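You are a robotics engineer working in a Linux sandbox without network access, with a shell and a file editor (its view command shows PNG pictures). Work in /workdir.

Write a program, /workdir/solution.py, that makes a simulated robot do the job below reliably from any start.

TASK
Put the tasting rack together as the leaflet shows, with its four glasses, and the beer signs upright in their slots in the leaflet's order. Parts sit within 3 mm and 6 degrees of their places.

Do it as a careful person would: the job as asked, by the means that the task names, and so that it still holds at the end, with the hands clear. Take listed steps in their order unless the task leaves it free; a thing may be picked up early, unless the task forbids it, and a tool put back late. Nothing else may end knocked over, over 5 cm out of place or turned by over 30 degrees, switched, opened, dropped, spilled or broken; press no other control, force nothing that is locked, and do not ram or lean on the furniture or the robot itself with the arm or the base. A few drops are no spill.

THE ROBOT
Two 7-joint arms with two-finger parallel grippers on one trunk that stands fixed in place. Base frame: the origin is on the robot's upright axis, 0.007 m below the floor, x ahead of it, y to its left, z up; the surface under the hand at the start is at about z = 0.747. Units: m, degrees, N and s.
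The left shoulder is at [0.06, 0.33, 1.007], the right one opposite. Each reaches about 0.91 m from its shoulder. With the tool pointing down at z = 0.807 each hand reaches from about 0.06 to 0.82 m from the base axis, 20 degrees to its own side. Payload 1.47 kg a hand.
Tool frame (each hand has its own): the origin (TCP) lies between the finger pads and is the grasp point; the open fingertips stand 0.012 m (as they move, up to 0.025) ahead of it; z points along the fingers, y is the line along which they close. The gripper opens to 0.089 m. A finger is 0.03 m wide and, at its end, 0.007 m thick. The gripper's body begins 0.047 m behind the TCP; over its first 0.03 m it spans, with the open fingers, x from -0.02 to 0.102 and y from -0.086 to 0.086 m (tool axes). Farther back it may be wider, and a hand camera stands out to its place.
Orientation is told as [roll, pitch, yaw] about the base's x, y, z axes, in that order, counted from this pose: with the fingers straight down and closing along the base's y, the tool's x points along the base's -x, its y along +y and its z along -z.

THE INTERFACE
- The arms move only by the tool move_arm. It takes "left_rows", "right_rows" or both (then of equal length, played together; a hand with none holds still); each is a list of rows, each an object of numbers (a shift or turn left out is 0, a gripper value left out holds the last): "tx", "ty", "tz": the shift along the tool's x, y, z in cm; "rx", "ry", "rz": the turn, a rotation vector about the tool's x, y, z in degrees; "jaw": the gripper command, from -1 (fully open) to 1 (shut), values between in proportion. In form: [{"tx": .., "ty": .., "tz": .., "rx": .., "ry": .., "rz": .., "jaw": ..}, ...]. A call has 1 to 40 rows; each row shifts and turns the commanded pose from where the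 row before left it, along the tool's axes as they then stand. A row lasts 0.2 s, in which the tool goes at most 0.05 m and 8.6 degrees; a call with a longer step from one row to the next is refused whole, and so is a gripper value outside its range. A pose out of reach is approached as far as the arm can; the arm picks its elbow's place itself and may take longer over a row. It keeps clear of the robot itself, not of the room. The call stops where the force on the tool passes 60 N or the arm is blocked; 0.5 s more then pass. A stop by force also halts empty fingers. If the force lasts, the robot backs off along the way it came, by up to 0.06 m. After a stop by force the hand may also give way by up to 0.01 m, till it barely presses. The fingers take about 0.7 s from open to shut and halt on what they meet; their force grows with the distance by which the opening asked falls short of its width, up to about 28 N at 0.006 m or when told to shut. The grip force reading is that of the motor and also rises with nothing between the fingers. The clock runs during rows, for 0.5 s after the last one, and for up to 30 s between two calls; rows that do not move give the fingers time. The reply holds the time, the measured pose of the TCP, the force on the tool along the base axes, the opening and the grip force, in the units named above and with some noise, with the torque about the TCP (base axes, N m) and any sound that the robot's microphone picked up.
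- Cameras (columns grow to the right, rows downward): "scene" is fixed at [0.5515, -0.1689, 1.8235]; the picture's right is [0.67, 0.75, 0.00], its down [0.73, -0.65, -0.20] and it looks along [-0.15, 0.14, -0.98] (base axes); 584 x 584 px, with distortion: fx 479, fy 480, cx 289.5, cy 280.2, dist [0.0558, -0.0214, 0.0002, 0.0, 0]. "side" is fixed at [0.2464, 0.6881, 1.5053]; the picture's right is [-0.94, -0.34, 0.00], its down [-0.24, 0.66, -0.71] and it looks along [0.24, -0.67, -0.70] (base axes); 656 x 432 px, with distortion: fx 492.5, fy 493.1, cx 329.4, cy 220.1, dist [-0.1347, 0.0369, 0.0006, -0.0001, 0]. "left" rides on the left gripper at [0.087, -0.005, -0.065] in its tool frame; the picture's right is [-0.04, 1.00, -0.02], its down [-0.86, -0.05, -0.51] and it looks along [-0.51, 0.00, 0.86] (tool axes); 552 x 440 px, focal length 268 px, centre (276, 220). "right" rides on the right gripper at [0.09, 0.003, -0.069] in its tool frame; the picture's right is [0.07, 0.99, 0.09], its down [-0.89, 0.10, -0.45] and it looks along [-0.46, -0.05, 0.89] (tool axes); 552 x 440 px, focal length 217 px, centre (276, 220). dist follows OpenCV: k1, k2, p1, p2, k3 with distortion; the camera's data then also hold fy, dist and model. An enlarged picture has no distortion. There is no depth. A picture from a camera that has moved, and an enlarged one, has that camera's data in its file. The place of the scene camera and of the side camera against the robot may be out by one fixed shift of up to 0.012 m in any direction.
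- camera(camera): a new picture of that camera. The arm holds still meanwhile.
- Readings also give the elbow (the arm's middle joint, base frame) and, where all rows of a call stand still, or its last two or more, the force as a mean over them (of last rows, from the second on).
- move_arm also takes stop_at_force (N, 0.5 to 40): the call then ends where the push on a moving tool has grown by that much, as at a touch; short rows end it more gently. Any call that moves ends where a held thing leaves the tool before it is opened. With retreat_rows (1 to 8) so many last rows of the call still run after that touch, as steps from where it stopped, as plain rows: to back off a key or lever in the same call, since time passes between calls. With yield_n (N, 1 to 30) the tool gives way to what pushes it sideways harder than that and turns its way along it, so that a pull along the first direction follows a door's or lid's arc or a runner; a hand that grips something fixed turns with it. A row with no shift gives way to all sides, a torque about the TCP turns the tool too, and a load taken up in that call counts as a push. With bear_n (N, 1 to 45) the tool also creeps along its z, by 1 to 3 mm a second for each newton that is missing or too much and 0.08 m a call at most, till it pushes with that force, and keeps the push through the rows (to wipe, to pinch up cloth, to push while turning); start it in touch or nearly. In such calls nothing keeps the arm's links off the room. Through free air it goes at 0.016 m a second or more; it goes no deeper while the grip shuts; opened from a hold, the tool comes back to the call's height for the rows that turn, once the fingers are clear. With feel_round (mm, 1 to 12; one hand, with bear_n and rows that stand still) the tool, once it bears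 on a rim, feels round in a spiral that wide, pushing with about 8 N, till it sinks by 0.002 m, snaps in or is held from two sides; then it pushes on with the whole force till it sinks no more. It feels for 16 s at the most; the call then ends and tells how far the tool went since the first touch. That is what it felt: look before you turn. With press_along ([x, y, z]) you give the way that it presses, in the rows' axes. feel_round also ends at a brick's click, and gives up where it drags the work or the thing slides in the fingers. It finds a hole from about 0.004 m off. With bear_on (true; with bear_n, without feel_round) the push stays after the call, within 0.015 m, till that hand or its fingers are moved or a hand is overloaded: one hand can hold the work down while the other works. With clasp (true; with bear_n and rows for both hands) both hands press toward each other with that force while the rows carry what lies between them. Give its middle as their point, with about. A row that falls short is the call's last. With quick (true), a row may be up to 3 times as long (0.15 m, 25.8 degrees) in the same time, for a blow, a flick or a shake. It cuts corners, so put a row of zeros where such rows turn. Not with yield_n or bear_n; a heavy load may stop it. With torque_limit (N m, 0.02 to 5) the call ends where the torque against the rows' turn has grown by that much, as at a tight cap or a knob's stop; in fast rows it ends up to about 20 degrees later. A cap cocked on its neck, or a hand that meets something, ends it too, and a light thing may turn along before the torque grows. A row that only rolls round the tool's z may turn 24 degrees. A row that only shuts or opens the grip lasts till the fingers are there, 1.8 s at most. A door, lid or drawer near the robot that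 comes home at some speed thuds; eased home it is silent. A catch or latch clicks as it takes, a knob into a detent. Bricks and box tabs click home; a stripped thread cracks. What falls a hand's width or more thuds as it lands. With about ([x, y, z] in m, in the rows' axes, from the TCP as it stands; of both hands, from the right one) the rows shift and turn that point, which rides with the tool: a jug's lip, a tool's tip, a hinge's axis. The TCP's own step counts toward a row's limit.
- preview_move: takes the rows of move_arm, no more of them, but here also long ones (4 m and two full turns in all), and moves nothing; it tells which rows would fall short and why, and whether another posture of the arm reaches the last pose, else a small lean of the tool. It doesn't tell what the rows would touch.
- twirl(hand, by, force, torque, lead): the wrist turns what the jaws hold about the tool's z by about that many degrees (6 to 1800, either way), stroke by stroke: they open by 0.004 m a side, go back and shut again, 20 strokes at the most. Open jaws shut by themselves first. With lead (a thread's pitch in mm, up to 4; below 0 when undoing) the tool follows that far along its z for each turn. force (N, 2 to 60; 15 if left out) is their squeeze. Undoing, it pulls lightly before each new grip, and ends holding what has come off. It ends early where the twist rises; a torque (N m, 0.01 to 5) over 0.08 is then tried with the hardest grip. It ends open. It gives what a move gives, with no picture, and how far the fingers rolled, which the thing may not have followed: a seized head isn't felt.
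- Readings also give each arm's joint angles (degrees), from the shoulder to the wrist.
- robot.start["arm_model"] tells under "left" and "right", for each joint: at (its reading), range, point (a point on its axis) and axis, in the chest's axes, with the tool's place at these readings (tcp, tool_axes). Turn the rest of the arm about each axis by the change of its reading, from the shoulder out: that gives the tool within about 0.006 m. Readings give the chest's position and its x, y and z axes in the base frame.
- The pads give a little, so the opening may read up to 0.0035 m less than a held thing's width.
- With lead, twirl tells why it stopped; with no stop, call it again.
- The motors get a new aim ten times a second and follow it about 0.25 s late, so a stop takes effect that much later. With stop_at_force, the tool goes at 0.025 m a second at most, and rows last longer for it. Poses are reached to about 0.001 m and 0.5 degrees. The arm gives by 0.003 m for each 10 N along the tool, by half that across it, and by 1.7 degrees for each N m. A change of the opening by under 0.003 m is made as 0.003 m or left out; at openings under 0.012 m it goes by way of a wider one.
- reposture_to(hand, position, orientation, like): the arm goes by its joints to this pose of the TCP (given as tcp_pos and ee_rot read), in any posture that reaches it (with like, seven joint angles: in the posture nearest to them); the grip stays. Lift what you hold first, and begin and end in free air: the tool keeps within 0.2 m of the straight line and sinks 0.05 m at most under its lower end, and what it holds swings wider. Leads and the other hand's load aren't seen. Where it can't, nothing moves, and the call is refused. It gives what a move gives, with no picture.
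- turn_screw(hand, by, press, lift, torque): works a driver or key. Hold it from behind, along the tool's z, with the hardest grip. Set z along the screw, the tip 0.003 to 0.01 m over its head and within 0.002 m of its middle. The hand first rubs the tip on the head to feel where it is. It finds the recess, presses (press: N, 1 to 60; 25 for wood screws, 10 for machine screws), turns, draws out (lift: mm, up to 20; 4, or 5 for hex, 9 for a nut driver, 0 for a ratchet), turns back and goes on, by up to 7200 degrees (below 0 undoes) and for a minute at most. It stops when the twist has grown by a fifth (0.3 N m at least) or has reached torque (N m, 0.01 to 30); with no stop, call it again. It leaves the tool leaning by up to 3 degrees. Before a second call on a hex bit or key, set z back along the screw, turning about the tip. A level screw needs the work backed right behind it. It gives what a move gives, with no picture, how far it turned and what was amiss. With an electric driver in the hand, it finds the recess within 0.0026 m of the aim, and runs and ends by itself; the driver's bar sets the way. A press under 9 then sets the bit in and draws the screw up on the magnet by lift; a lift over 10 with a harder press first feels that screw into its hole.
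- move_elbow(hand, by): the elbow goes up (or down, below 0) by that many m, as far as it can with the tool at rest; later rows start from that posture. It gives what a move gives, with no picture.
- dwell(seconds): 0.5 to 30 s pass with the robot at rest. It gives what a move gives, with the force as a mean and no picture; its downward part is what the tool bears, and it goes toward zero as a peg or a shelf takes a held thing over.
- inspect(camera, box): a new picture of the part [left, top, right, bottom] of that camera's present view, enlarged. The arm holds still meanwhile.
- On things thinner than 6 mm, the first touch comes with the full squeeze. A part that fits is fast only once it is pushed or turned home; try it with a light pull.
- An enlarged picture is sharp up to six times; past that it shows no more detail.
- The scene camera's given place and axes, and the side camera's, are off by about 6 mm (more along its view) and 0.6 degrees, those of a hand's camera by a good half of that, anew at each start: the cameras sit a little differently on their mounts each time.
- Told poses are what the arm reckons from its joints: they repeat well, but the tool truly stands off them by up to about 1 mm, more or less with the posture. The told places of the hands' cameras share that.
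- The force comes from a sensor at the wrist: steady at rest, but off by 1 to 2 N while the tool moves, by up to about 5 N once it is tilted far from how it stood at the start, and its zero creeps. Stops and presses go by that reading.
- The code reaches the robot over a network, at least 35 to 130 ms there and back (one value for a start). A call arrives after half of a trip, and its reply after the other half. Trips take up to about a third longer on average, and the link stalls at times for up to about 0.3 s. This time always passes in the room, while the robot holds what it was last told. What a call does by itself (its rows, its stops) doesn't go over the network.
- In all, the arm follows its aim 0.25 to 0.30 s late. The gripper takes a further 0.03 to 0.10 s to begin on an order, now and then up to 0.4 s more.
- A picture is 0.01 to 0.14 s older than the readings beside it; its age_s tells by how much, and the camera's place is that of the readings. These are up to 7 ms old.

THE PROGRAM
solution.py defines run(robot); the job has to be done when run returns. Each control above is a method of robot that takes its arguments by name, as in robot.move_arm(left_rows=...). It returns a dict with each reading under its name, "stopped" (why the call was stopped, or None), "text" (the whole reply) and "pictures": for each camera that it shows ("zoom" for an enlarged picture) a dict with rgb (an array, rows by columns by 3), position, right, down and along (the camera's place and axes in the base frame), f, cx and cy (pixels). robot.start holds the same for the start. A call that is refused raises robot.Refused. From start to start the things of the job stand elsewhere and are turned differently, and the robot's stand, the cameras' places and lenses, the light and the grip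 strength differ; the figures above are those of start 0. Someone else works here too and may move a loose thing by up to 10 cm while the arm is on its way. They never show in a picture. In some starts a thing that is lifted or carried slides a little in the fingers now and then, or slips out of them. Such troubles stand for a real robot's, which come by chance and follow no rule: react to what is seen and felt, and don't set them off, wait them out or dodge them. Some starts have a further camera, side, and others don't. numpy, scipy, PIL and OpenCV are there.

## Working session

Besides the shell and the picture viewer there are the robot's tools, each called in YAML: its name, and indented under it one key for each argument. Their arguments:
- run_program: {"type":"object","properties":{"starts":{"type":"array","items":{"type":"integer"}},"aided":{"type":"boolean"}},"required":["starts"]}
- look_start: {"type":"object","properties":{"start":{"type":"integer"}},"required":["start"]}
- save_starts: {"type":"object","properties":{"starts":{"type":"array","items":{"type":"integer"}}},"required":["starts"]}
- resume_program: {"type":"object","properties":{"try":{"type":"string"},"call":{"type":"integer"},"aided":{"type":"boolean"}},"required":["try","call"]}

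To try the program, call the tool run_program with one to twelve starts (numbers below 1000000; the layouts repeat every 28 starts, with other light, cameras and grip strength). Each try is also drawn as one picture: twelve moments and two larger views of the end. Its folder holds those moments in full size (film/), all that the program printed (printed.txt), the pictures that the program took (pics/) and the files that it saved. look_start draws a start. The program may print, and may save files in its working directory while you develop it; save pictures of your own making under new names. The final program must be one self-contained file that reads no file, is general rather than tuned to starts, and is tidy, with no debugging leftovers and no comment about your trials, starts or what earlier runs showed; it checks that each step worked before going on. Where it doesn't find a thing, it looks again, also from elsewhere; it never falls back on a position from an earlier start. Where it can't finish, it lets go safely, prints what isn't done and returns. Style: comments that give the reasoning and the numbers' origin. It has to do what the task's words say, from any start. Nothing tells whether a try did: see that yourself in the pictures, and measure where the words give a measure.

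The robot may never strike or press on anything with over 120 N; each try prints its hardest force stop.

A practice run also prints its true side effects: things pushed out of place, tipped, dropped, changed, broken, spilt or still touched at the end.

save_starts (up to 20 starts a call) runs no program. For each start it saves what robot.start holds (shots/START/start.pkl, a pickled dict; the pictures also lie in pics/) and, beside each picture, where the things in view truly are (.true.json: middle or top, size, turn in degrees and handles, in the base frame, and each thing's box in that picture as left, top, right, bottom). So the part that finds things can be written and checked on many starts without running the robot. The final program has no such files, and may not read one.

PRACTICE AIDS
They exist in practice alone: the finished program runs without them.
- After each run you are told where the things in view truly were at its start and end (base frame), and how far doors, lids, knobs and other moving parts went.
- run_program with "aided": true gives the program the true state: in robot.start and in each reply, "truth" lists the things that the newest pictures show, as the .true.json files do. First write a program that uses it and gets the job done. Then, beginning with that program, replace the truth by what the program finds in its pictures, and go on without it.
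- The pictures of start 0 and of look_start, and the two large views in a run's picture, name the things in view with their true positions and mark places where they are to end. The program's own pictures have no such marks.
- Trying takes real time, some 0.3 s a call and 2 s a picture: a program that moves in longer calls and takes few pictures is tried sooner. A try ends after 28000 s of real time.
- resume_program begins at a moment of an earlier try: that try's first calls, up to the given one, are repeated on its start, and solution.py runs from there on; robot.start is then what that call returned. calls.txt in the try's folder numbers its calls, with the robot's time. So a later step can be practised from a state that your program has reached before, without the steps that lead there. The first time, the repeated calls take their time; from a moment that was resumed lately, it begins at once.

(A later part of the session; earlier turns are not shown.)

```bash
        fit(views, [holder], {holder: spread(1, 1, 0, 0, 0, 0.3), **{view.wobble: WOBBLE for view in views}},
            self.known, search=False)
        views = [view for view in views if support([view], holder, self.known)[0] > 0.55]
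        if not views:
            holder.T = before
            self.strayed.add(holder)
            raise Mishap(f"the {holder.name} is not where it was")
        self.carry_along(holder)
        return views

    def measure(self, views, part, *loose):
        expected = part.T
        if self.settle(views, part, expected, np.minimum(loose[0], CLOSE), *loose) < 0.45:
            part.T = expected
            raise Mishap(f"the {part.name} is not where it should be")

    # -- handling -----------------------------------------------------------

    def over(self, tool, part):
        """The pose above a hold, in the plane of the pads, at which the hand can open fully."""
        way = unit(Z - tool[2, 1] * tool[:3, 1])
        points, boxes = skin(hand_boxes(tool, OPEN) + finger_boxes(tool, OPEN / 2)), self.obstacles(part)
        heights = np.arange(0.045, 0.12, 0.012)
        return frame(way * next((h for h in heights if clearance(points + h * way, boxes) > 0.004), heights[-1])) @ tool

    def pick(self, arm, part, grasp):
        self.travel(arm, self.over(part.T @ grasp.T, part), OPEN)
        views = self.close_ups(part.corners(), 0.04, part.seat and part.seat.holder)
        self.measure(views, part, part.doubt())
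        goal = part.T @ grasp.T
        above = self.over(goal, part)
        self.go(arm, straight(arm.command, above, 0.005) + [above] * 3, grasp.width + 2 * grasp.room)
        if grasp.low and lean_of(part.T) > 80 * DEG:
            # A flat part is only a few mm thick, so the surface is felt for. The tips advance as they close.
            arm.follow(straight(above, shift(z=-0.008) @ goal, 0.003), stop_at_force=3)
            advance = (fingertip(grasp.width) - fingertip(arm.width)) * -goal[2, 2]
            blocked, goal = arm.tool[2, 3] > goal[2, 3] + 0.002, shift(z=advance + 0.0006) @ arm.tool
            self.go(arm, [goal])
        else:
            blocked = arm.follow(straight(above, goal, 0.004), stop_at_force=6) and arm.tool[2, 3] > goal[2, 3] + 0.003
        if blocked:
            raise Mishap(f"the fingers met something on their way to the {part.name}")
        self.go(arm, [arm.command] * 3, 0.0)
        if not -0.005 < arm.width - grasp.width < 0.005 or arm.width < 0.0012:
            raise Mishap(f"the fingers closed to {arm.width / MM:.0f} mm on the {part.name}")
        arm.load, arm.in_hand, part.seat = part, inverse(arm.tool) @ part.T, None
        goal = arm.command
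        if arm.follow(straight(goal, shift(z=part.DEPTH * self.size.mm / 2 + 0.014) @ goal, 0.005), stop_at_force=20):
            arm.follow(straight(arm.command, goal, 0.003) if arm.load else [], stop_at_force=20)
            arm.load = None
            raise Mishap(f"the {part.name} did not come up")

    def insert(self, arm, part, seat):
        """Measure the part against its hole and lower it. Its play is about 0.6 mm a side, and no push is needed."""
        def tool_for(height):
            return shift(z=height) @ seat.T @ inverse(arm.in_hand)

        def home():
            if not arm.load:
                raise Mishap(f"the {part.name} slipped out of the fingers")
            return part.T[2, 3] - seat.T[2, 3] < 0.002

        depth, misses = part.DEPTH * self.size.mm, 0
        self.travel(arm, tool_for(depth + HOVER + 0.01))    # it may have slid down on the way
        self.watch(arm.other, part.corners(), [arm.command], across=0.5, inertia=1.5)
        for _ in range(8):
            views = self.close_ups(np.r_[part.corners(), part.corners(seat.T)], 0.025, seat.holder)
            # Between the pads it can only slide in their plane and swing about the closing line.
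            closing = np.abs(arm.in_hand[1, :3])
            slid = spread(*(4 - 3.4 * closing), *(0.8 + 5 * closing))
            self.measure(views, part, slid, 2.5 * slid)
            arm.in_hand = inverse(arm.tool) @ part.T
            hover = tool_for(depth + HOVER)
            change = six_of(inverse(arm.command) @ hover)
            self.go(arm, straight(arm.command, hover, 0.004) + [hover])
            if norm((hover[:3, :3] @ change[:3])[:2]) > 0.004 or norm(change[3:]) > 3 * DEG:
                continue
            arm.follow(straight(hover, tool_for(-0.0015), 0.002), stop_at_force=5)
            if not home() and misses and part in self.uprights + self.signs:
                arm.follow([arm.command] * 5, bear_n=8, feel_round=4, press_along=(-arm.command[2, :3]).tolist())
            if home():
                return
            misses += 1
            self.go(arm, straight(arm.command, hover, 0.005))
        raise Mishap(f"the {part.name} does not go in")

    def lower(self, arm, distance):
        """Lower the hand till what it holds touches."""
        arm.follow(straight(arm.command, shift(z=-distance) @ arm.command, 0.003), stop_at_force=3)

    def put(self, arm, part, seat):
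        if seat.holder:
            self.insert(arm, part, seat)
        else:
            self.travel(arm, shift(z=0.025) @ seat.T @ inverse(arm.in_hand))
            self.lower(arm, 0.032)
        self.let_go(arm, part)

    def let_go(self, arm, part):
        """Open a little, as neighbours may stand close, rise, and open fully."""
        arm.load = None
        self.go(arm, [arm.command] * 3, arm.width + 2 * LET_GO + 0.002)
        self.go(arm, straight(arm.command, shift(z=0.01) @ self.over(arm.command, part), 0.01))
        self.go(arm, [arm.command] * 3, OPEN)

    def inspect(self, part, seat):
        self.measure(self.close_ups(part.corners(), 0.025, seat.holder), part, spread(1.5, 1.5, 2, 2, 2, 2))
        if seat.holder and part.sits_in(seat):
            part.seat = Seat(part.T, seat.holder)

    def bring(self, part, leg):
        _, arm, grasp, seat = leg
        origin = part.seat or Seat(part.T)
        arrival = shift(z=part.DEPTH * self.size.mm + HOVER) @ seat.T
        take = self.over(part.T @ grasp.T, part)
        self.watch(arm.other, part.corners(arrival), arm.sweep(arm.command, take) + arm.sweep(take, arrival @ grasp.T),
                   across=0.5)
        self.pick(arm, part, grasp)
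        try:
            self.put(arm, part, seat)
        finally:
            # A part that could not be fitted goes back: into its slot, or else just onto that place.
            for back in (origin, Seat(origin.T)):
                with contextlib.suppress(Mishap):
                    if arm.load:
                        self.put(arm, part, back)
        self.inspect(part, seat)

    def free_hands(self):
        """Set down whatever is still held, and get the fingers out from among the things."""
        for arm in self.arms:
            part = arm.load
            if part:
                self.lower(arm, part.corners()[:, 2].min() - self.table_z + 0.01)
            if arm.width < OPEN - 0.003:
                with contextlib.suppress(Mishap):
                    self.let_go(arm, part)

    def install(self, part, seat, lost=False):
        """Bring a part into its seat. After a mishap the things are found anew, wherever they now are."""
        self.places[part] = seat
        failures, origin = collections.Counter(), part.T
        for _ in range(12):
            leg = None
            try:
                while self.strayed:
                    self.find_again(self.strayed.pop())
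                if lost:
                    self.locate(part, [origin, seat.T])
                    lost = False
                if part.sits_in(seat):
                    part.seat = Seat(part.T, seat.holder)
                    return
                leg, origin = Planner(self, part, failures).first_leg(seat), part.T
                self.bring(part, leg)
            except Mishap as mishap:
                print(f"Looking again: {mishap}.")
                self.free_hands()
                lost = True
                if leg:
                    failures[leg.arm, leg.grasp.kind] += 0.4
        raise Mishap(f"the {part.name} could not be fitted")

    def find_again(self, holder):
        middle = at_height(holder.T[:2, 3], self.table_z)
        views = [self.look_at(self.nearer_arm(middle), middle, 0.22, HIGH_STANDS), self.rig.picture("scene")]
        self.search(holder.name, lambda newest: self.find_holder(newest, holder), views)

    # -- the leaflet's steps ------------------------------------------------

    def assemble(self):
        """Uprights, rail, signs, glasses. Far places come first, so that near ones can serve as stops."""
        paddle = self.paddle

        def far_first(places):
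            return sorted(places, key=lambda place: -norm(place[1].T[:3, 3] - self.block.T[:3, 3]))

        mortises = [Seat(paddle.at(x, RACK_Y, 0, 90), paddle) for x in (-MORTISE_X, MORTISE_X)]
        for upright, seat in far_first(zip(self.uprights, mortises)):
            self.install(upright, seat)
        first, second = (upright.at(z=UPRIGHT[2] + RAIL[2])[:3, 3] for upright in self.uprights)
        self.install(self.rail, Seat(flat((first + second) / 2, np.arctan2(*(second - first)[1::-1])), paddle))
        for sign, seat in far_first(zip(self.signs, [Seat(paddle.at(x, SLOT_Y), paddle) for x in STATIONS])):
            self.install(sign, seat)
        for glass, x in zip(self.glasses, STATIONS):
            hole = self.rail.at(x)
            self.install(glass, Seat(flat([*hole[:2, 3], paddle.T[2, 3]], yaw_of(hole)), paddle))

    def review(self):
        """Draw both hands well back and look the rack over; whatever is not seen in its place is seen to."""
        for arm in self.arms:
            self.watch(arm, self.paddle.corners()[:8], [arm.other.command], stands=HIGH_STANDS)
        views = self.close_ups(np.concatenate([part.corners() for part in self.parts]), 0.02, self.paddle)
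        seen = {part: support(views, part, self.known) for part in self.parts}
        amiss = [part for part, (share, count) in seen.items() if share < 0.4 and count > 12]
        for part in amiss:
            self.install(part, self.places[part], lost=True)
        return not amiss

    def unfinished(self):
        return [part.name for part in self.parts
                if not (part.seat and part in self.places and part.sits_in(self.places[part]))]


def run(robot):
    job = Assembler(robot)
    try:
        job.survey()
        job.assemble()
        if not job.review():
            job.review()
    except (Mishap, robot.Refused) as mishap:
        print(f"Giving up: {mishap}.")
    finally:
        job.free_hands()
    missing = job.unfinished()
    print(f"Not in place: {', '.join(missing)}." if missing else "The rack is complete.")
E
cat > /tmp/e.py <<'E'
exec(open('dev/ed.py').read())
sub('i','''    def headings(self, rest):
        """The turns''','''    def doubt(self):
        """How far off it may be from where it was last seen. In a slot it can do little but lean."""
        return spread(1, 1, 0.3, 3, 0.5, 2) if self.seat else spread(2, 2, 2, 3, 3, 3)

    def headings(self, rest):
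        """The turns''',
'''    def grasps(self):
        """Across its width''','''    def doubt(self):
        return spread(3, 3, 2, 2, 0.7, 1)

    def grasps(self):
        """Across its width''',
'''    def headings(self, rest):
        return range(0, 360, 8)''','''    def doubt(self):
        return spread(4, 4, 0.5, 0, 0, 0) if lean_of(self.T) < 0.5 * DEG else spread(4, 4, 2, 2, 4, 0)

    def headings(self, rest):
        return range(0, 360, 8)''')
E
python3 /tmp/e.py
cat > dev/t8.py <<'E'
# offline planner test with truth
exec(open('/workdir/dev/lib.py').read())
class R: Refused=Exception
def world(s):
    r=R(); r.start=pickle.load(open(f'/workdir/shots/{s}/start.pkl','rb')); TR=truth(s)
    J=Assembler(r); V=list(J.rig.first.values()); J.first_look(V); mm=J.size.mm; z=J.table_z
    def get(n): return [t for t in TR if n in t['name']]
    U=np.array([t['centre'][:2] for t in get('upright')]); S={t['name'].split()[0]:np.array(t['centre'][:2]) for t in get('sign')}
    if len(U)<2 or len(S)<4 or len(get('tasting glass'))<4 or not get('rail'): return None
    sm=np.mean(list(S.values()),0); d=unit(U.mean(0)-sm)
    J.block.T=flat([*(sm+d*36*mm),z+18.4*mm],np.arctan2(d[1],d[0])); J.known+=[J.block,*J.carry_along(J.block)]
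    J.signs=[min(J.signs,key=lambda p:norm(p.T[:2,3]-S[c])) for c in ('black','yellow','green','red')]
    t=get('rail')[0]; J.rail.T=flat([*t['centre'][:2],t['centre'][2]+6.1*mm],t['yaw']*DEG)
    for g,t in zip(J.glasses,get('tasting glass')): g.T=shift(*t['centre'][:2],z)
    J.known+=[J.rail,*J.glasses]
    return J
def fake(J,out):
    def install(part,seat,lost=False):
        for k in range(4):
            try: leg=Planner(J,part,collections.Counter()).first_leg(seat)
            except Mishap: out.append(part.name[0].upper()+'!!!'); part.T=seat.T; part.seat=seat; return
            part.T=leg.seat.T; part.seat=leg.seat if leg.seat.holder else None
            out.append('%s%s%s:%.1f%s'%(part.name[0],leg.arm.side[0].upper(),'%d/%d'%(leg.grasp.width/MM,leg.grasp.kind[1]) if leg.grasp.cost>0.45 else '',leg.cost,'' if part.sits_in(seat) else '>'+(leg.seat.holder.name if leg.seat.holder else 'table%d'%(lean_of(part.T)/DEG))))
            if part.sits_in(seat): return
    J.install=install
if __name__=='__main__':
  for s in range(int(sys.argv[1]),int(sys.argv[2])):
    J=world(s); t0=time.time()
    if J is None: print(s,'incomplete truth'); continue
    out=[]; fake(J,out); J.assemble(); print(s,' '.join(out),'%.0fs'%(time.time()-t0),flush=True)
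E
export OMP_NUM_THREADS=1; (python3 dev/t8.py 0 14 > /tmp/a.txt 2>&1 & python3 dev/t8.py 14 28 > /tmp/b.txt 2>&1; wait); cat /tmp/a.txt /tmp/b.txt
```

```text
0 uR:1.6 uR:1.0 rR:1.4 sR:1.6 sR:1.9 sR:1.2 sR:1.3 gR:1.0 gL:1.4 gL:0.8 gL:1.3 2s
1 uR:1.8 uR:1.3 rL:1.3 sR:1.7 sR:1.5 sR:1.7 sR:1.2 gL53/-12:1.3 gL:1.0 gL:1.2 gL:1.6 2s
2 uR:1.7 uR:1.0 rR:2.0 sR:1.7 sR:1.5 sR:1.3 sR:1.5 gL:1.5 gL51/-12:1.6 gL:1.3 gL51/12:2.1 2s
3 uR62/24:5.3 uR:1.2 rL:1.4 sR49/12:4.2 sR:2.2 sR:2.2 sR:1.7 gL:0.9 gL:1.3 gL56/24:3.0 gL56/24:4.0 1s
4 uL:3.0 uR:1.1 rR:2.4 sL45/0:3.0 sR:2.3 sR:1.8 sR:1.5 gL51/12:2.2 gL:0.9 gL:1.2 gL:1.3 2s
5 uR:2.0 uR:1.3 rR:1.7 sR:2.2 sR:1.7 sR:1.3 sR:1.5 gL:1.2 gL51/-12:2.0 gL51/-12:1.7 gL:1.2 2s
6 uL12/12:3.8 uR:1.2 rL:1.2 sL:2.6 sR:2.6 sR:2.1 sR:1.8 gL:0.9 gL:1.1 gL:1.0 gL55/-12:1.8 1s
7 uR:4.3>paddle uL55/0:1.8 uR11/12:2.2 rL:1.4 sR4/12:4.2 sR:3.0 sR:3.2 sR:2.0 gL:1.0 gL:1.1 gL:0.9 gL:1.0 2s
8 uR:2.2 uR:0.9 rR:1.4 sR46/-12:3.2 sR:1.7 sR46/-12:3.6 sR:1.1 gL:1.3 gL:1.2 gL:1.2 gL:1.6 1s
9 uR62/-24:4.9 uR:1.4 rL:1.4 sR:2.9 sR:2.3 sR:2.7 sR:1.5 gL:1.0 gL:1.2 gL:0.8 gL:1.0 2s
10 uR60/24:4.8 uR:1.0 rL:1.4 sR:2.8 sR:2.6 sR:1.5 sR:1.4 gL:1.0 gL:0.9 gL:1.1 gL:1.4 2s
11 uR54/12:4.0 uR:1.2 rL27/10:3.0 sR:2.7 sR:1.7 sR:1.5 sR:1.5 gL49/12:2.0 gL:1.1 gL:0.9 gL:1.5 1s
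12 uR:2.1 uR12/-12:1.7 rR:1.7 sR:2.4 sR:2.0 sR:1.6 sR:2.0 gL56/-12:1.8 gL56/-12:1.8 gL:1.1 gL:1.0 2s
13 uL:2.5 uR:1.4 rL28/18:4.1 sL:2.2 sL:2.2 sR:2.1 sR:1.9 gL:1.3 gL:1.2 gL:1.2 gL:1.1 2s
14 uL11/-24:4.7 uR:1.5 rL:1.4 sR:3.5 sR:2.5 sR:2.6 sR:1.7 gL:1.2 gL:0.9 gL:0.9 gL:1.3 2s
15 uR12/12:3.0 uR:1.4 rL:1.3 sR:2.3 sR:2.2 sR:1.6 sR:1.5 gL:1.0 gL:1.0 gL55/-12:1.4 gL:1.1 1s
16 uR:1.8 uR:1.3 rL:1.4 sR:1.9 sR:1.7 sR:1.5 sR:1.3 gL:1.3 gL53/-12:1.4 gL:1.1 gL:1.6 2s
17 uR55/12:3.2 uR:1.1 rL:1.4 sR:2.1 sR:1.7 sR:1.6 sR:1.2 gL:0.9 gL:1.3 gL:0.9 gL:1.1 2s
18 uR59/0:2.5 uR12/12:2.8 rR28/10:3.1 sR47/12:3.2 sR:1.6 sR47/12:4.1 sR:1.5 gL53/12:2.5 gL:1.2 gL:1.2 gL:1.1 1s
19 uR:1.7 uR:1.2 rR28/26:4.3 sR:1.5 sR:1.4 sR:1.3 sR:1.5 gL:1.1 gL:1.3 gL:1.2 gL52/12:2.5 1s
20 uR12/12:2.9 uR:1.2 rR:1.7 sR:1.7 sR:1.6 sR:1.5 sR:1.3 gL54/12:2.5 gL:1.1 gL:1.1 gL:1.4 1s
21 uR12/12:2.6 uR:1.2 rL:1.4 sR:2.2 sR:2.0 sR:1.6 sR:1.7 gL:0.9 gL:1.2 gL:1.2 gL56/-12:1.7 1s
22 uR:2.3 uR:1.0 rL:1.1 sR:2.1 sR:1.9 sR:1.7 sR:1.5 gL:1.2 gL:0.9 gL54/-12:1.7 gL:1.4 1s
23 uL:2.9 uR11/-12:1.9 rL:1.2 sL:2.3 sL:2.1 sR:2.1 sR:1.3 gL:1.4 gL:0.9 gL:1.3 gL:1.1 1s
24 uR11/12:3.4 uR:1.4 rR:2.9 sR45/12:4.1 sR:2.0 sR:1.6 sR45/24:6.4>block sR:1.6 gL:1.4 gL:1.8 gL52/-12:1.5 gL:1.0 2s
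25 uR:3.4>paddle uL:1.5 uR:1.2 rL60/0:2.2 sR:4.0>paddle sL:1.5 sR47/12:4.0 sR:1.9 sR:1.3 gL54/36:4.4 gL:1.1 gL:1.1 gL54/12:2.4 2s
26 uR:2.7 uR:1.3 rL:1.3 sR:2.4 sR:2.1 sR:1.9 sR:1.7 gL:1.3 gL55/-12:1.3 gL:1.0 gL:0.9 2s
27 uR11/12:3.3 uR:1.4 rR54/0:3.5 sR:2.0 sR:1.7 sR:1.4 sR:1.4 gL:1.1 gL:0.9 gL:1.3 gR:1.1 2s
```

```bash
cd /workdir; wc -l src/*.py dev/*.py; cat dev/build.sh; cat src/a_*.py src/b_*.py
```

```text
    89 src/a_geom.py
   188 src/b_shapes.py
   290 src/c_fit.py
   111 src/d_body.py
   250 src/e_find.py
   150 src/f_arm.py
    50 src/g_rig.py
   141 src/h_move.py
   159 src/i_parts.py
   330 src/j_survey.py
   102 src/k_plan.py
   251 src/l_job.py
    38 dev/base.py
    64 dev/dbg.py
    49 dev/dims.py
    10 dev/ed.py
    20 dev/ik.py
    42 dev/lib.py
    17 dev/mont.py
    31 dev/rect.py
    15 dev/summ.py
    43 dev/t1.py
    23 dev/t2.py
    36 dev/t3.py
    16 dev/t4.py
     9 dev/t5.py
    13 dev/t6.py
    11 dev/t7.py
    30 dev/t8.py
    31 dev/top.py
     7 dev/v.py
    30 dev/x1.py
    19 dev/x2.py
    34 dev/x3.py
  2699 total
#!/bin/bash
# usage: dev/build.sh [extra files appended]
cd /workdir; cat src/[a-z]_*.py "$@" > solution.py; python3 -m py_compile solution.py && wc -l solution.py
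import collections
import contextlib
import copy
import itertools

import cv2
import numpy as np
from scipy.spatial.transform import Rotation

MM = 0.001
DEG = np.pi / 180
X, Y, Z = np.eye(3)


# ---------------------------------------------------------------------------
# Frames (4 x 4 matrices; metres and radians throughout)
# ---------------------------------------------------------------------------

def frame(position=(0, 0, 0), rotation=None):
    T = np.eye(4)
    T[:3, 3] = position
    if rotation is not None:
        T[:3, :3] = rotation
    return T


def shift(x=0.0, y=0.0, z=0.0):
    return frame((x, y, z))


def turn(vector):
    return frame(rotation=Rotation.from_rotvec(vector).as_matrix())


def flat(position, yaw):
    """A level frame at this position."""
    return frame(position) @ turn(Z * yaw)


def nudge(six):
    """The frame of a shift (first three) and a rotation vector (last three)."""
    return frame(six[:3]) @ turn(six[3:])


def six_of(T):
    return np.r_[T[:3, 3], Rotation.from_matrix(T[:3, :3]).as_rotvec()]


def inverse(T):
    return frame(-T[:3, :3].T @ T[:3, 3], T[:3, :3].T)


def apply(T, points):
    return np.asarray(points) @ T[:3, :3].T + T[:3, 3]


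def yaw_of(T):
    return np.arctan2(T[1, 0], T[0, 0])


def lean_of(T):
    """The angle between a frame's z and the vertical."""
    return np.arccos(np.clip(T[2, 2], -1, 1))


def wrap(angle, period=2 * np.pi):
    return (angle + period / 2) % period - period / 2


def norm(v):
    return np.linalg.norm(v, axis=-1)


def unit(v):
    return v / np.maximum(norm(v), 1e-12)[..., None]


def dot(a, b):
    return (a * b).sum(-1)


def best_of(scored):
    """The tuple with the highest first item."""
    return max(scored, key=lambda item: item[0])


def spread(x, y, z, rx, ry, rz):
    """Standard deviations of a pose along and about its own axes, given in mm and degrees."""
    return np.array([x * MM, y * MM, z * MM, rx * DEG, ry * DEG, rz * DEG])


# ---------------------------------------------------------------------------
# The kit's shapes
# ---------------------------------------------------------------------------
# Proportions in mm for a kit whose rail is 340 mm long, measured in enlarged
# pictures. All parts of a kit share one size factor, which is found by looking.

BOARD = (340.0, 113.1, 18.4)        # the paddle without its handle
HANDLE = (82.0, 35.0)
MORTISE = (13.6, 32.0)
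MORTISE_X, RACK_Y = 150.4, 20.6     # the uprights' places on the board
SLOT = (48.8, 6.45)
SLOT_Y = -37.0
STATIONS = (102.0, 34.0, -34.0, -102.0)   # slots and glass holes, from the handle on
RAIL = (339.6, 59.7, 12.2)
RAIL_MORTISE = (13.6, 32.0)
HOLE_RADIUS = 24.9
UPRIGHT = (60.0, 12.3, 42.0)        # between its shoulders
TENON = (30.6, 13.0)                # width and length, the same at both ends
SIGN = (47.5, 5.2, 43.4)
SIGN_DEPTH = 9.3                    # how deep a sign stands in a slot
GLASS = (20.2, 27.1, 94.6)          # radius at the foot and at the rim, height
GLASS_WALL = 2.1
BLOCK = (148.5, 202.4, 18.4)
STOCK = [(46.4, y, 90) for y in (-51.5, 51.5)] + [(-36.0, y, 0) for y in (-81, -27, 27, 81)]   # its slots
BEVEL = 1.2
SHEET = (448.0, 320.0)              # the leaflet, which has a size factor of its own
SHEET_LEAN = 60 * DEG
PANEL = ((-140.0, 85.0), (-5.0, 165.0))   # the part of the sheet in which the finished rack is drawn
DRAWING = (147.0, 61.0)             # that drawing's wooden parts

TAPS = np.linspace(-0.4, 0.4, 5)    # where a piece of edge is sampled, along its length


class Shape:
    """A thing's sharp edges, the boxes with which it hides others, and further boxes to keep out of (mm)."""

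    def __init__(self):
        self.lines, self.rings, self.solids, self.keep_out = [], [], [], []
        self._pieces = {}

    def line(self, a, b, normals, widths, bevel=0.0):
        """An edge between two faces, with their outward normals and their widths."""
        self.lines.append((np.array(a, float), np.array(b, float), np.array(normals, float), widths, bevel))

    def box(self, centre, size, bevel=0.0, without=None):
        """A solid box; the edges round the face whose normal is `without` are left out."""
        centre, half = np.array(centre, float), np.array(size) / 2
        self.solids.append((centre, half))
        for k in range(3):
            i, j = (k + 1) % 3, (k + 2) % 3
            for si, sj in itertools.product((-1, 1), repeat=2):
                normals = np.eye(3)[[i, j]] * [[si], [sj]]
                if without is not None and (normals @ without).max() > 0.5:
                    continue
                middle, along = centre + normals.sum(0) * half, np.eye(3)[k] * half
                self.line(middle - along, middle + along, normals, (size[j], size[i]), bevel)

    def pocket(self, x, y, size, depth):
        """The rim of a rectangular hole in the face z = 0."""
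        for k, side in itertools.product((0, 1), (-1, 1)):
            out, along = np.eye(3)[k] * side, np.eye(3)[1 - k] * size[1 - k] / 2
            middle = np.array([x, y, 0]) + out * size[k] / 2
            self.line(middle - along, middle + along, (Z, -out), (10.0, depth))

    def pieces(self, length, eye):
        """The edges cut into pieces: sample points, face normals, face widths, bevel, the edge's number."""
        if length not in self._pieces:
            parts = [cut_line(*line, length) for line in self.lines]
            parts += [cut_ring(*ring, length) for ring in self.rings]
            self._pieces[length] = joined(parts)
        return self._pieces[length]


def joined(parts):
    numbers = np.repeat(np.arange(len(parts)), [len(part[0]) for part in parts])
    return [np.concatenate(column) for column in zip(*parts)] + [numbers]


def cut_line(a, b, normals, widths, bevel, length):
    trim = unit(b - a) * max(bevel, 0.1 * length)       # corners are blurred or rounded
    a, b = a + trim, b - trim
    n = max(1, int(round(norm(b - a) / length)))
    t = (np.arange(n)[:, None] + 0.5 + TAPS) / n
    return (a + t[..., None] * (b - a), np.tile(normals, (n, 1, 1)),
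            np.tile(np.array(widths, float), (n, 1)), np.full(n, bevel))


def cut_ring(centre, radius, up, outward, widths, length):
    """A level circle between a flat face (normal `up` * z) and a wall (`outward` = 1 or -1)."""
    n = max(12, int(round(2 * np.pi * radius / length)))
    angle = (np.arange(n)[:, None] + TAPS) * 2 * np.pi / n
    radial = np.stack([np.cos(angle), np.sin(angle), 0 * angle], -1)
    normals = np.stack([np.tile(Z * up, (n, 1)), outward * radial[:, 2]], 1)
    return centre + radius * radial, normals, np.tile(np.array(widths, float), (n, 1)), np.zeros(n)


class GlassShape(Shape):
    """A see-through cone, origin under its foot. Its outline depends on the eye's place."""

    def __init__(self):
        super().__init__()
        _, rim, height = GLASS
        self.keep_out = [(Z * height / 2, np.array([a * rim, b * rim, height / 2])) for a, b in ((1, 0.6), (0.6, 1))]

    def pieces(self, length, eye):
        foot, rim, height = GLASS
        wide = (99.0, 99.0)
        parts = [cut_ring(Z * height, rim, 1, 1, wide, length),
                 cut_ring(Z * height, rim - GLASS_WALL, 1, -1, wide, length)]
        slope = (rim - foot) / height
        grazing = (foot + slope * eye[2]) / max(norm(eye[:2]), 1e-6)
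        if grazing < 0.97:
            ring = cut_ring(Z * 0.0, foot, -1, 1, wide, length)
            ring[1][:, 1] = unit(ring[1][:, 1] - slope * Z)
            parts.append(ring)
            for side in (-1, 1):
                angle = np.arctan2(eye[1], eye[0]) + side * np.arccos(max(grazing, -1))
                out = np.array([np.cos(angle), np.sin(angle), 0])
                parts.append(cut_line(out * foot, out * rim + Z * height,
                                      np.array([unit(eye), -unit(eye)]), wide, 0.0, length))
        return joined(parts)


def paddle_shape():
    """Origin in the middle of the board's top, x toward the handle, the slots at -y."""
    shape = Shape()
    shape.box((0, 0, -BOARD[2] / 2), BOARD)
    shape.solids.append((np.array([(BOARD[0] + HANDLE[0]) / 2, 0, -BOARD[2] / 2]),
                         np.array([*HANDLE, BOARD[2] + 2]) / 2))
    for x in (-MORTISE_X, MORTISE_X):
        shape.pocket(x, RACK_Y, MORTISE, TENON[1])
    for x in STATIONS:
        shape.pocket(x, SLOT_Y, SLOT, SIGN_DEPTH)
    return shape


def rail_shape():
    """Origin in the middle of its top, x along it."""
    shape = Shape()
    shape.box((0, 0, -RAIL[2] / 2), RAIL)
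    for x in (-MORTISE_X, MORTISE_X):
        shape.pocket(x, 0, RAIL_MORTISE, RAIL[2])
    shape.rings = [(X * x, HOLE_RADIUS, 1, -1, (10.0, RAIL[2])) for x in STATIONS]
    return shape


def upright_shape():
    """Origin between its lower shoulders, y through its thickness."""
    shape = Shape()
    tenon = (TENON[0], UPRIGHT[1], TENON[1])
    shape.box((0, 0, UPRIGHT[2] / 2), UPRIGHT, BEVEL)
    whole, shape.lines = shape.lines, []
    for a, b, *faces in whole:
        if a[0] == b[0]:
            shape.line(a, b, *faces)
        else:                                           # the tenons are flush with the faces
            shoulder = X * (UPRIGHT[0] - TENON[0]) / 2
            shape.line(a, a + shoulder, *faces)
            shape.line(b - shoulder, b, *faces)
    shape.box((0, 0, UPRIGHT[2] + TENON[1] / 2), tenon, BEVEL, without=-Z)
    shape.box((0, 0, -TENON[1] / 2), tenon, BEVEL, without=Z)
    return shape


def sign_shape():
    """Origin where it leaves its slot, y through its thickness."""
    shape = Shape()
    shape.box((0, 0, SIGN[2] / 2 - SIGN_DEPTH), SIGN, BEVEL)
    return shape


def block_shape():
    """Origin in the middle of its top; the uprights stand at +x, the signs at -x."""
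    shape = Shape()
    shape.box((0, 0, -BLOCK[2] / 2), BLOCK)
    for x, y, degrees in STOCK:
        shape.pocket(x, y, MORTISE if degrees else SLOT, SIGN_DEPTH)
    return shape


def leaflet_shape():
    """Origin in the middle of the sheet's lower edge, x to its right, y up it."""
    shape = Shape()
    shape.box((0, SHEET[1] / 2, -1), (*SHEET, 2))
    shape.keep_out = [(np.array([0, SHEET[1] / 2, -60]), np.array([SHEET[0] / 2 + 5, SHEET[1] / 2 + 5, 63]))]
    return shape
```

```bash
cd /workdir; cat src/c_*.py src/d_*.py
```

```text
# ---------------------------------------------------------------------------
# Pictures, and fitting shapes to their edges
# ---------------------------------------------------------------------------

class Pose:
    """A frame that a fit may change."""

    def __init__(self, T=None):
        self.T = np.eye(4) if T is None else T


class Error(Pose):
    """A small correction of a told pose; a fit expects it to be nil."""


class Size:
    """Metres for each mm of the nominal shapes."""

    def __init__(self, unit_length=MM):
        self.mm = unit_length


class Body(Pose):
    SEEN = np.ones(6)           # the shifts and turns that show in a picture

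    def __init__(self, name, shape, size, T=None):
        super().__init__(T)
        self.name, self.shape, self.size = name, shape, size

    def placed(self, boxes, T):
        return [(T @ frame(centre * self.size.mm), half * self.size.mm) for centre, half in boxes]

    def solids(self):
        return self.placed(self.shape.solids, self.T)

    def bulk(self, T=None):
        return self.placed(self.shape.solids + self.shape.keep_out, self.T if T is None else T)

    def corners(self, T=None):
        signs = np.array(list(itertools.product((-1, 1), repeat=3)))
        return np.concatenate([apply(box, signs * half) for box, half in self.bulk(T)])

    def at(self, x=0.0, y=0.0, z=0.0, degrees=0.0):
        """A frame on the body, given in nominal mm."""
        return self.T @ flat(np.array([x, y, z]) * self.size.mm, degrees * DEG)


class View:
    """A picture. `mount` corrects its camera's told place, `wobble` this picture's alone."""

    def __init__(self, picture, mount, wobble=None, screens=()):
        self.rgb = np.ascontiguousarray(picture["rgb"])
        self.smooth = cv2.GaussianBlur(self.rgb.astype(np.float32), (0, 0), 0.7)
        self.told = frame(picture["position"], Rotation.from_matrix(
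            np.array([picture[k] for k in ("right", "down", "along")]).T).as_matrix())
        self.focal = np.array([picture["f"], picture.get("fy", picture["f"])], float)
        # The told centre counts from the picture's corner, arrays from the first pixel's middle.
        self.centre = np.array([picture["cx"], picture["cy"]], float) - 0.5
        self.distortion = picture.get("dist")
        self.extent = np.array(self.rgb.shape[1::-1])
        self.mount, self.wobble = mount, wobble or Error()
        self.screens = list(screens)                    # boxes round the robot's own parts
        self._derived = {}

    @property
    def T(self):
        return self.told @ self.mount.T @ self.wobble.T

    def project(self, points):
        """Pixels of base-frame points; far outside for those that the lens cannot see."""
        local = apply(inverse(self.T), points)
        unseen = local[..., 2] < 0.01
        ray = local[..., :2] / np.maximum(local[..., 2:], 0.01)
        if self.distortion is not None:
            k1, k2, p1, p2, k3 = self.distortion
            x, y, r2 = ray[..., 0], ray[..., 1], dot(ray, ray)
            unseen = unseen | (r2 > 1.2)                # the polynomial folds back out there
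            ray = ray * (1 + r2 * (k1 + r2 * (k2 + r2 * k3)))[..., None] + np.stack(
                [2 * p1 * x * y + p2 * (r2 + 2 * x * x), p1 * (r2 + 2 * y * y) + 2 * p2 * x * y], -1)
        return np.where(unseen[..., None], -1e4, ray * self.focal + self.centre)

    def shows(self, pixels, margin=0.0):
        return ((pixels >= margin) & (pixels <= self.extent - 1 - margin)).all(-1)

    def colours(self, pixels):
        grid = pixels.reshape(len(pixels), -1, 2).astype(np.float32)
        found = cv2.remap(self.smooth, grid, None, cv2.INTER_LINEAR, borderMode=cv2.BORDER_REPLICATE)
        return found.reshape(*pixels.shape[:-1], 3)

    def clear(self):
        """The pixels that the robot does not cover."""
        if "clear" not in self._derived:
            grid = np.stack(np.meshgrid(*(np.arange(2, n, 4) for n in self.extent)), -1)
            far = apply(self.T, 2 * np.dstack([(grid - self.centre) / self.focal, np.ones(grid.shape[:2])]))
            covered = hidden(far.reshape(-1, 3), self.T[:3, 3], self.screens).reshape(grid.shape[:2])
            covered = cv2.dilate(covered.astype(np.uint8), np.ones((3, 3)))
            self._derived["clear"] = cv2.resize(covered, self.rgb.shape[1::-1]) == 0
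        return self._derived["clear"]

    def edge_field(self):
        """For 12 directions of the normal: toward 1 on such an edge, below 0 on one across it."""
        if "edges" not in self._derived:
            soft = cv2.GaussianBlur(self.smooth, (0, 0), 0.8)
            soft -= cv2.GaussianBlur(soft, (0, 0), 6)   # shadows and stains have no sharp edges
            dx, dy = (cv2.Sobel(soft, -1, *order) for order in ((1, 0), (0, 1)))
            slope = np.array([norm(dx * np.cos(a) + dy * np.sin(a)) for a in np.arange(12) * np.pi / 12], np.float32)
            slope = slope ** 2 / (slope ** 2 + (3 * np.median(slope[:, ::3, ::3])) ** 2 + 1e-6)
            self._derived["edges"] = (slope - np.roll(slope, 6, 0)).astype(np.float16)
        return self._derived["edges"]


def hidden(points, eye, boxes):
    """Which points have one of the boxes (frame, half size) between them and the eye."""
    result = np.zeros(len(points), bool)
    for T, half in boxes:
        back = inverse(T)
        start = apply(back, points)
        way = apply(back, eye) - start + 1e-12
        inner = half - 0.45 * MM                        # so that a box does not hide its own edges
        low, high = (-inner - start) / way, (inner - start) / way
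        enter = np.minimum(low, high).max(1)
        leave = np.maximum(low, high).min(1)
        result |= (enter < leave) & (leave > 0) & (enter < 1)
    return result


def outline(view, body, others=(), piece=12):
    """A body's edges as this picture should show them, in pieces about `piece` pixels long.

    Returns each piece's middle (body frame), its sample pixels, its normal in the picture,
    how many pixels off the true edge may lie, and the number of pieces on its edge.
    """
    mm, eye = body.size.mm, view.T[:3, 3]
    local_eye = apply(inverse(body.T), eye) / mm
    length = 2 ** (np.clip(round(2 * np.log2(piece * norm(local_eye) / view.focal[0])), 0, 8) / 2)
    taps, normals, widths, bevel, edge = body.shape.pieces(length, local_eye)
    sight, per_mm = unit(local_eye - taps[:, 2]), view.focal[0] / norm(local_eye - taps[:, 2])
    facing = dot(normals, sight[:, None])
    # A face seen almost edge-on has its two edges too near each other to be told apart.
    across = facing * widths * per_mm[:, None]
    keep = (across > 3).any(1) & ~((across > 0.7) & (across <= 3)).any(1)
    # A rounded edge shows where the line of sight grazes it, or else as a soft crease.
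    diagonal, crease = normals.sum(1), (facing > 0).all(1)
    graze = unit(np.cross(taps[:, -1] - taps[:, 0], sight))
    graze = np.where(crease[:, None], unit(diagonal), graze * np.sign(dot(graze, diagonal))[:, None])
    taps = (taps + (bevel[:, None] * (graze - diagonal))[:, None]) * mm
    doubt = np.hypot(0.3, (0.1 + 0.25 * bevel * crease) * per_mm)   # from blur, and from the shape's error
    pixels = view.project(apply(body.T, taps))
    along = pixels[:, -1] - pixels[:, 0]
    keep &= view.shows(pixels, 3).all(1) & (norm(along) > 1.5)
    boxes = view.screens + [box for thing in {body, *others} for box in thing.solids()]
    keep[keep] = ~hidden(apply(body.T, taps[keep, 2]), eye, boxes)
    return (taps[keep, 2], pixels[keep], unit(along[keep, ::-1] * [1, -1]), doubt[keep],
            np.bincount(edge[keep])[edge[keep]])


class Edges:
    """How strongly a picture shows an edge at each offset across each piece of an outline."""

    def __init__(self, view, body, others, reach):
        self.view, self.body, self.reach = view, body, reach
        self.points, pixels, self.normals, self.doubt, fellows = outline(view, body, others)
        self.count = len(self.points)
        self.pixels = pixels[:, 2]
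        # Each piece has noise of its own (0.5 pixels), but the doubt is shared by a whole edge,
        # so that a long edge tells little more than a short one.
        self.weight = 1 / (0.5 ** 2 + np.minimum(fellows, 10) * self.doubt ** 2)
        if not self.count:
            return
        steps = np.arange(-reach - 2, reach + 3)
        grid = pixels[:, :, None] + steps[:, None] * self.normals[:, None, None]
        profile = view.colours(grid).mean(1)
        slope = norm(profile[:, 2:] - profile[:, :-2])
        # Most offsets show no edge, so their slope measures the picture's grain.
        grain = max(np.percentile(slope, 35), 0.5)
        slope *= view.shows(grid[:, 2, 1:-1], 1)
        before, here, after = slope[:, :-2], slope[:, 1:-1], slope[:, 2:]
        peak = (here >= before) & (here > after)
        bend = np.minimum(before - 2 * here + after, -1e-6)
        self.offsets = steps[2:-2] + np.where(peak, (before - after) / (2 * bend), 0)
        excess = np.maximum(here / grain - 1.8, 0) * peak
        self.strength = excess / (excess + 2.5)

    def slopes(self, unknown):
        """Pixels that each piece moves across itself for a unit change of an unknown."""
        to_camera = inverse(self.view.T) @ self.body.T
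        seen = apply(to_camera, self.points)
        scaled = self.normals * self.view.focal / seen[:, 2:]
        gradient = np.c_[scaled, -dot(scaled, seen[:, :2]) / seen[:, 2]]
        in_body = gradient @ to_camera[:3, :3]
        if unknown is self.body:
            return np.c_[in_body, np.cross(self.points, in_body)]
        if unknown is self.view.mount or unknown is self.view.wobble:
            return -np.c_[gradient, np.cross(seen, gradient)]
        if unknown is self.body.size:
            return dot(in_body, self.points)[:, None]
        return np.zeros((self.count, 1 if isinstance(unknown, Size) else 6))

    def matched(self):
        """For each piece, whether the picture has an edge right on it."""
        if not self.count:
            return np.zeros(0, bool)
        return (self.strength * (np.abs(self.offsets) < 0.9 + self.doubt[:, None])).max(1) > 0.2


def support(views, body, others=()):
    """The share of a body's visible edges that the pictures confirm, and their number."""
    found = [Edges(view, body, others, 12) for view in views]
    count = sum(edges.count for edges in found)
    if not count:
        return 0.0, 0
    weight = np.sqrt(np.concatenate([edges.weight for edges in found]))
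    return np.concatenate([edges.matched() for edges in found]) @ weight / weight.sum(), count


def best_guess(strength, slopes, weight, origin, reach, rng):
    """Search the whole prior for the step that puts the most pieces on edges.

    Steps are in standard deviations. A crowd of guesses is scored on blurred edges, and the
    best breed a tighter crowd on sharper ones, so that a near, wrong edge does not trap the fit.
    """
    rows = np.arange(len(strength))
    offsets = np.arange(-reach, reach + 1)
    metric = np.linalg.eigh(slopes.T @ slopes / len(slopes))
    pixels_per_unit = np.sqrt(np.maximum(metric[0], 1e-9))
    crowd = rng.normal(size=(1500, len(origin))) * 1.2 - origin
    crowd[0] = 0
    blur = max(pixels_per_unit.max() / 4, 1.5)
    while True:
        kernel = np.exp(-0.5 * ((offsets[:, None] - offsets) / blur) ** 2)
        # A high power mean acts as a maximum: two edges side by side count no more than one.
        table = np.pad((strength ** 4 @ kernel ** 4) ** 0.25, ((0, 0), (1, 1)))
        index = np.clip(np.rint(crowd @ slopes.T).astype(int) + reach + 1, 0, 2 * reach + 2)
        score = table[rows, index] @ weight / weight.sum() - 0.004 * dot(crowd + origin, crowd + origin)
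        best = crowd[np.argsort(-score)[:40]]
        if blur <= 1.0:
            return best[0]
        scatter = np.minimum(0.6 * blur / pixels_per_unit, 0.5)
        young = np.repeat(best, 15, 0)
        crowd = np.r_[best, young + (rng.normal(size=young.shape) * scatter) @ metric[1].T]
        blur = max(blur * 0.75, 1.0)


def fit(views, bodies, priors, others=(), search=True, rounds=3):
    """Change the unknowns in `priors` (Pose or Size: its spread) till the bodies fit the pictures."""
    rng = np.random.default_rng(0)
    priors = {unknown: np.atleast_1d(sigma) for unknown, sigma in priors.items()}
    sigma = np.concatenate(list(priors.values()))
    free = sigma > 0
    total = np.concatenate([six_of(unknown.T) if isinstance(unknown, Error) else 0 * s
                            for unknown, s in priors.items()])[free] / sigma[free]
    others = [*others, *bodies]

    def measure(reach):
        found = [Edges(view, body, others, reach) for view in views for body in bodies]
        found = [edges for edges in found if edges.count]
        if not found:
            return None
        slopes = np.concatenate([np.hstack([edges.slopes(u) for u in priors]) for edges in found])
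        return [(slopes * sigma)[:, free]] + [np.concatenate([getattr(edges, name) for edges in found])
                                              for name in ("strength", "offsets", "weight")]

    for round_number in range(rounds):
        measured = measure(10)
        if measured is None:
            return
        step = np.zeros(len(total))
        if search and round_number == 0:
            reach = int(np.clip(2.5 * np.percentile(norm(measured[0]), 90), 10, 110))
            slopes, strength, _, weight = measured = measure(reach)
            some = slice(None, None, len(slopes) // 400 + 1)
            step = best_guess(strength[some], slopes[some], np.sqrt(weight[some]), total, reach, rng)
        slopes, strength, offsets, weight = measured
        rows = np.arange(len(strength))
        for window in (3.0, 2.2, 1.6, 1.2, 0.9, 0.9) if round_number < rounds - 1 else (1.2, 0.9, 0.7, 0.7):
            closeness = strength * np.exp(-0.5 * ((offsets - (slopes @ step)[:, None]) / window) ** 2)
            nearest = closeness.argmax(1)
            weighted = slopes.T * closeness[rows, nearest] * weight
            step = np.linalg.solve(weighted @ slopes + np.eye(len(total)),
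                                   weighted @ offsets[rows, nearest] - total)
        total += step
        change = np.zeros(len(sigma))
        change[free] = step * sigma[free]
        for unknown, part in zip(priors, np.split(change, np.cumsum([len(s) for s in priors.values()]))):
            if isinstance(unknown, Size):
                unknown.mm *= 1 + part[0]
            else:
                unknown.T = unknown.T @ nudge(part)


# ---------------------------------------------------------------------------
# The robot's own shape and reach
# ---------------------------------------------------------------------------

OPEN = 0.0888
FINGERS_DOWN = frame(rotation=np.diag([-1.0, 1.0, -1.0]))


def fingertip(width):
    """How far the tips stand ahead of the TCP: they swing on 55 mm links, from 12 to 25 mm."""
    return np.sqrt(0.055 ** 2 - (width / 2 - 0.009) ** 2) - 0.0299


def span(T, x, y, z):
    """The box (frame, half size) over these three ranges of a frame."""
    limits = np.array([x, y, z], float)
    return T @ frame(limits.mean(1)), np.abs(limits[:, 1] - limits[:, 0]) / 2


def finger_boxes(tool, width):
    """A finger in steps from its rounded tip: from and to (mm behind the tip), half its width, its thickness."""
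    steps = np.array([(0, 3, 12, 7), (3, 16, 16, 7), (16, 38, 16, 12.5), (38, 49, 16, 24), (49, 100, 16, 42)]) * MM
    tip = fingertip(width)
    return [span(tool, (-half, half), (side * width / 2, side * (width / 2 + thick)), (tip - far, tip - near))
            for side in (-1, 1) for near, far, half, thick in steps]


def palm_boxes(tool):
    """The gripper's body, which narrows toward the fingers."""
    return [span(tool, (-0.027, 0.027), (-0.05, 0.05), (-0.075, -0.044)),
            span(tool, (-0.04, 0.04), (-0.055, 0.055), (-0.16, -0.075))]


def hand_boxes(tool, width):
    """The gripper with the camera, its bracket and the wrist."""
    return finger_boxes(tool, width) + palm_boxes(tool) + [
        span(tool, (0.07, 0.115), (-0.024, 0.024), (-0.105, -0.05)),
        span(tool, (0.04, 0.09), (-0.012, 0.012), (-0.16, -0.09)),
        span(tool, (-0.045, 0.045), (-0.045, 0.045), (-0.3, -0.16))]


def skin(boxes):
    """Points on the faces of the boxes, closer together on small ones."""
    points = []
    for T, half in boxes:
        gap = max(half.max() / 3, 0.004)
        axes = [np.linspace(-1, 1, int(np.ceil(2 * h / gap)) + 1) for h in half]
        grid = np.stack(np.meshgrid(*axes), -1).reshape(-1, 3)
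        points.append(apply(T, grid[np.abs(grid).max(1) == 1] * half))
    return np.concatenate(points)


def box_distance(points, box):
    """Distance from a box, below 0 inside it."""
    beyond = np.abs(apply(inverse(box[0]), points)) - box[1]
    return norm(np.maximum(beyond, 0)) + np.minimum(beyond.max(-1), 0)


class Posture:
    """How an arm stands for a tool pose, with its elbow up unless the elbow is given.

    Link lengths are those of robot.start["arm_model"]. The arm's bulk is a chain of balls.
    """

    UPPER, FORE, WRIST_ASIDE, WRIST_BEHIND = 0.2977, 0.3512, 0.076, 0.247
    STRETCHED = 0.647
    HAND = (((0, 0, -0.11), 0.06), ((0, 0.04, -0.025), 0.05), ((0, -0.04, -0.025), 0.05), ((0.09, 0, -0.08), 0.04))

    def __init__(self, shoulder, tool, elbow=None):
        axis = tool[:3, 2]
        top = tool[:3, 3] - self.WRIST_BEHIND * axis
        back = shoulder - top
        for _ in range(3):                              # the wrist's offset follows the forearm
            aside = unit(back - dot(back, axis) * axis)
            wrist = top + self.WRIST_ASIDE * aside
            self.reach = norm(wrist - shoulder)
            way = unit(wrist - shoulder)
            ahead = (self.UPPER ** 2 - self.FORE ** 2 + self.reach ** 2) / (2 * self.reach)
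            ahead = np.clip(ahead, -self.UPPER, self.UPPER)
            raised = shoulder + ahead * way + np.sqrt(self.UPPER ** 2 - ahead ** 2) * unit(Z - way[2] * way)
            self.elbow = raised if elbow is None else elbow
            # The forearm's axis passes 13 degrees below the line from the wrist to the elbow.
            line = unit(self.elbow - wrist)
            back = line + np.tan(13 * DEG) * unit(dot(way, line) * line - way)
        self.bend = np.arccos(np.clip(-dot(unit(back), axis), -1, 1))
        # The last joint is at one stop or the other (0, 360 degrees) with the camera on the forearm's side.
        self.spin = np.arctan2(dot(aside, tool[:3, 1]), dot(aside, tool[:3, 0])) % (2 * np.pi)
        self.from_stop = abs(wrap(self.spin))
        self.folded_over = dot(aside, way) > 0.3
        out = unit(np.cross(self.elbow - shoulder, way)) * np.sign(shoulder[1])
        fore = wrist - self.elbow
        self.links = [(shoulder - 0.04 * out, 0.09), ((shoulder + self.elbow) / 2, 0.07), (self.elbow, 0.07),
                      (self.elbow - 0.06 * out, 0.06), (self.elbow + 0.35 * fore, 0.07),
                      (self.elbow + 0.68 * fore + 0.07 * out, 0.06), (wrist + 0.07 * out, 0.06),
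                      (wrist, 0.06), (top, 0.055), (top + 0.07 * axis, 0.045)]
        hand = [(apply(tool, centre), radius) for centre, radius in self.HAND]
        self.centres, self.radii = (np.array(column) for column in zip(*self.links, *hand))

    def boxes(self):
        return [(frame(centre), np.full(3, radius)) for centre, radius in self.links]

    def gap(self, other):
        """The least distance between two arms."""
        return (norm(self.centres[:, None] - other.centres) - self.radii[:, None] - other.radii).min()

    def possible(self):
        """Short of full stretch and full fold, a straight wrist and the last joint's stop."""
        return (0.22 < self.reach < self.STRETCHED - 0.009 and self.bend > 15 * DEG and self.from_stop > 25 * DEG
                and not self.folded_over)
```

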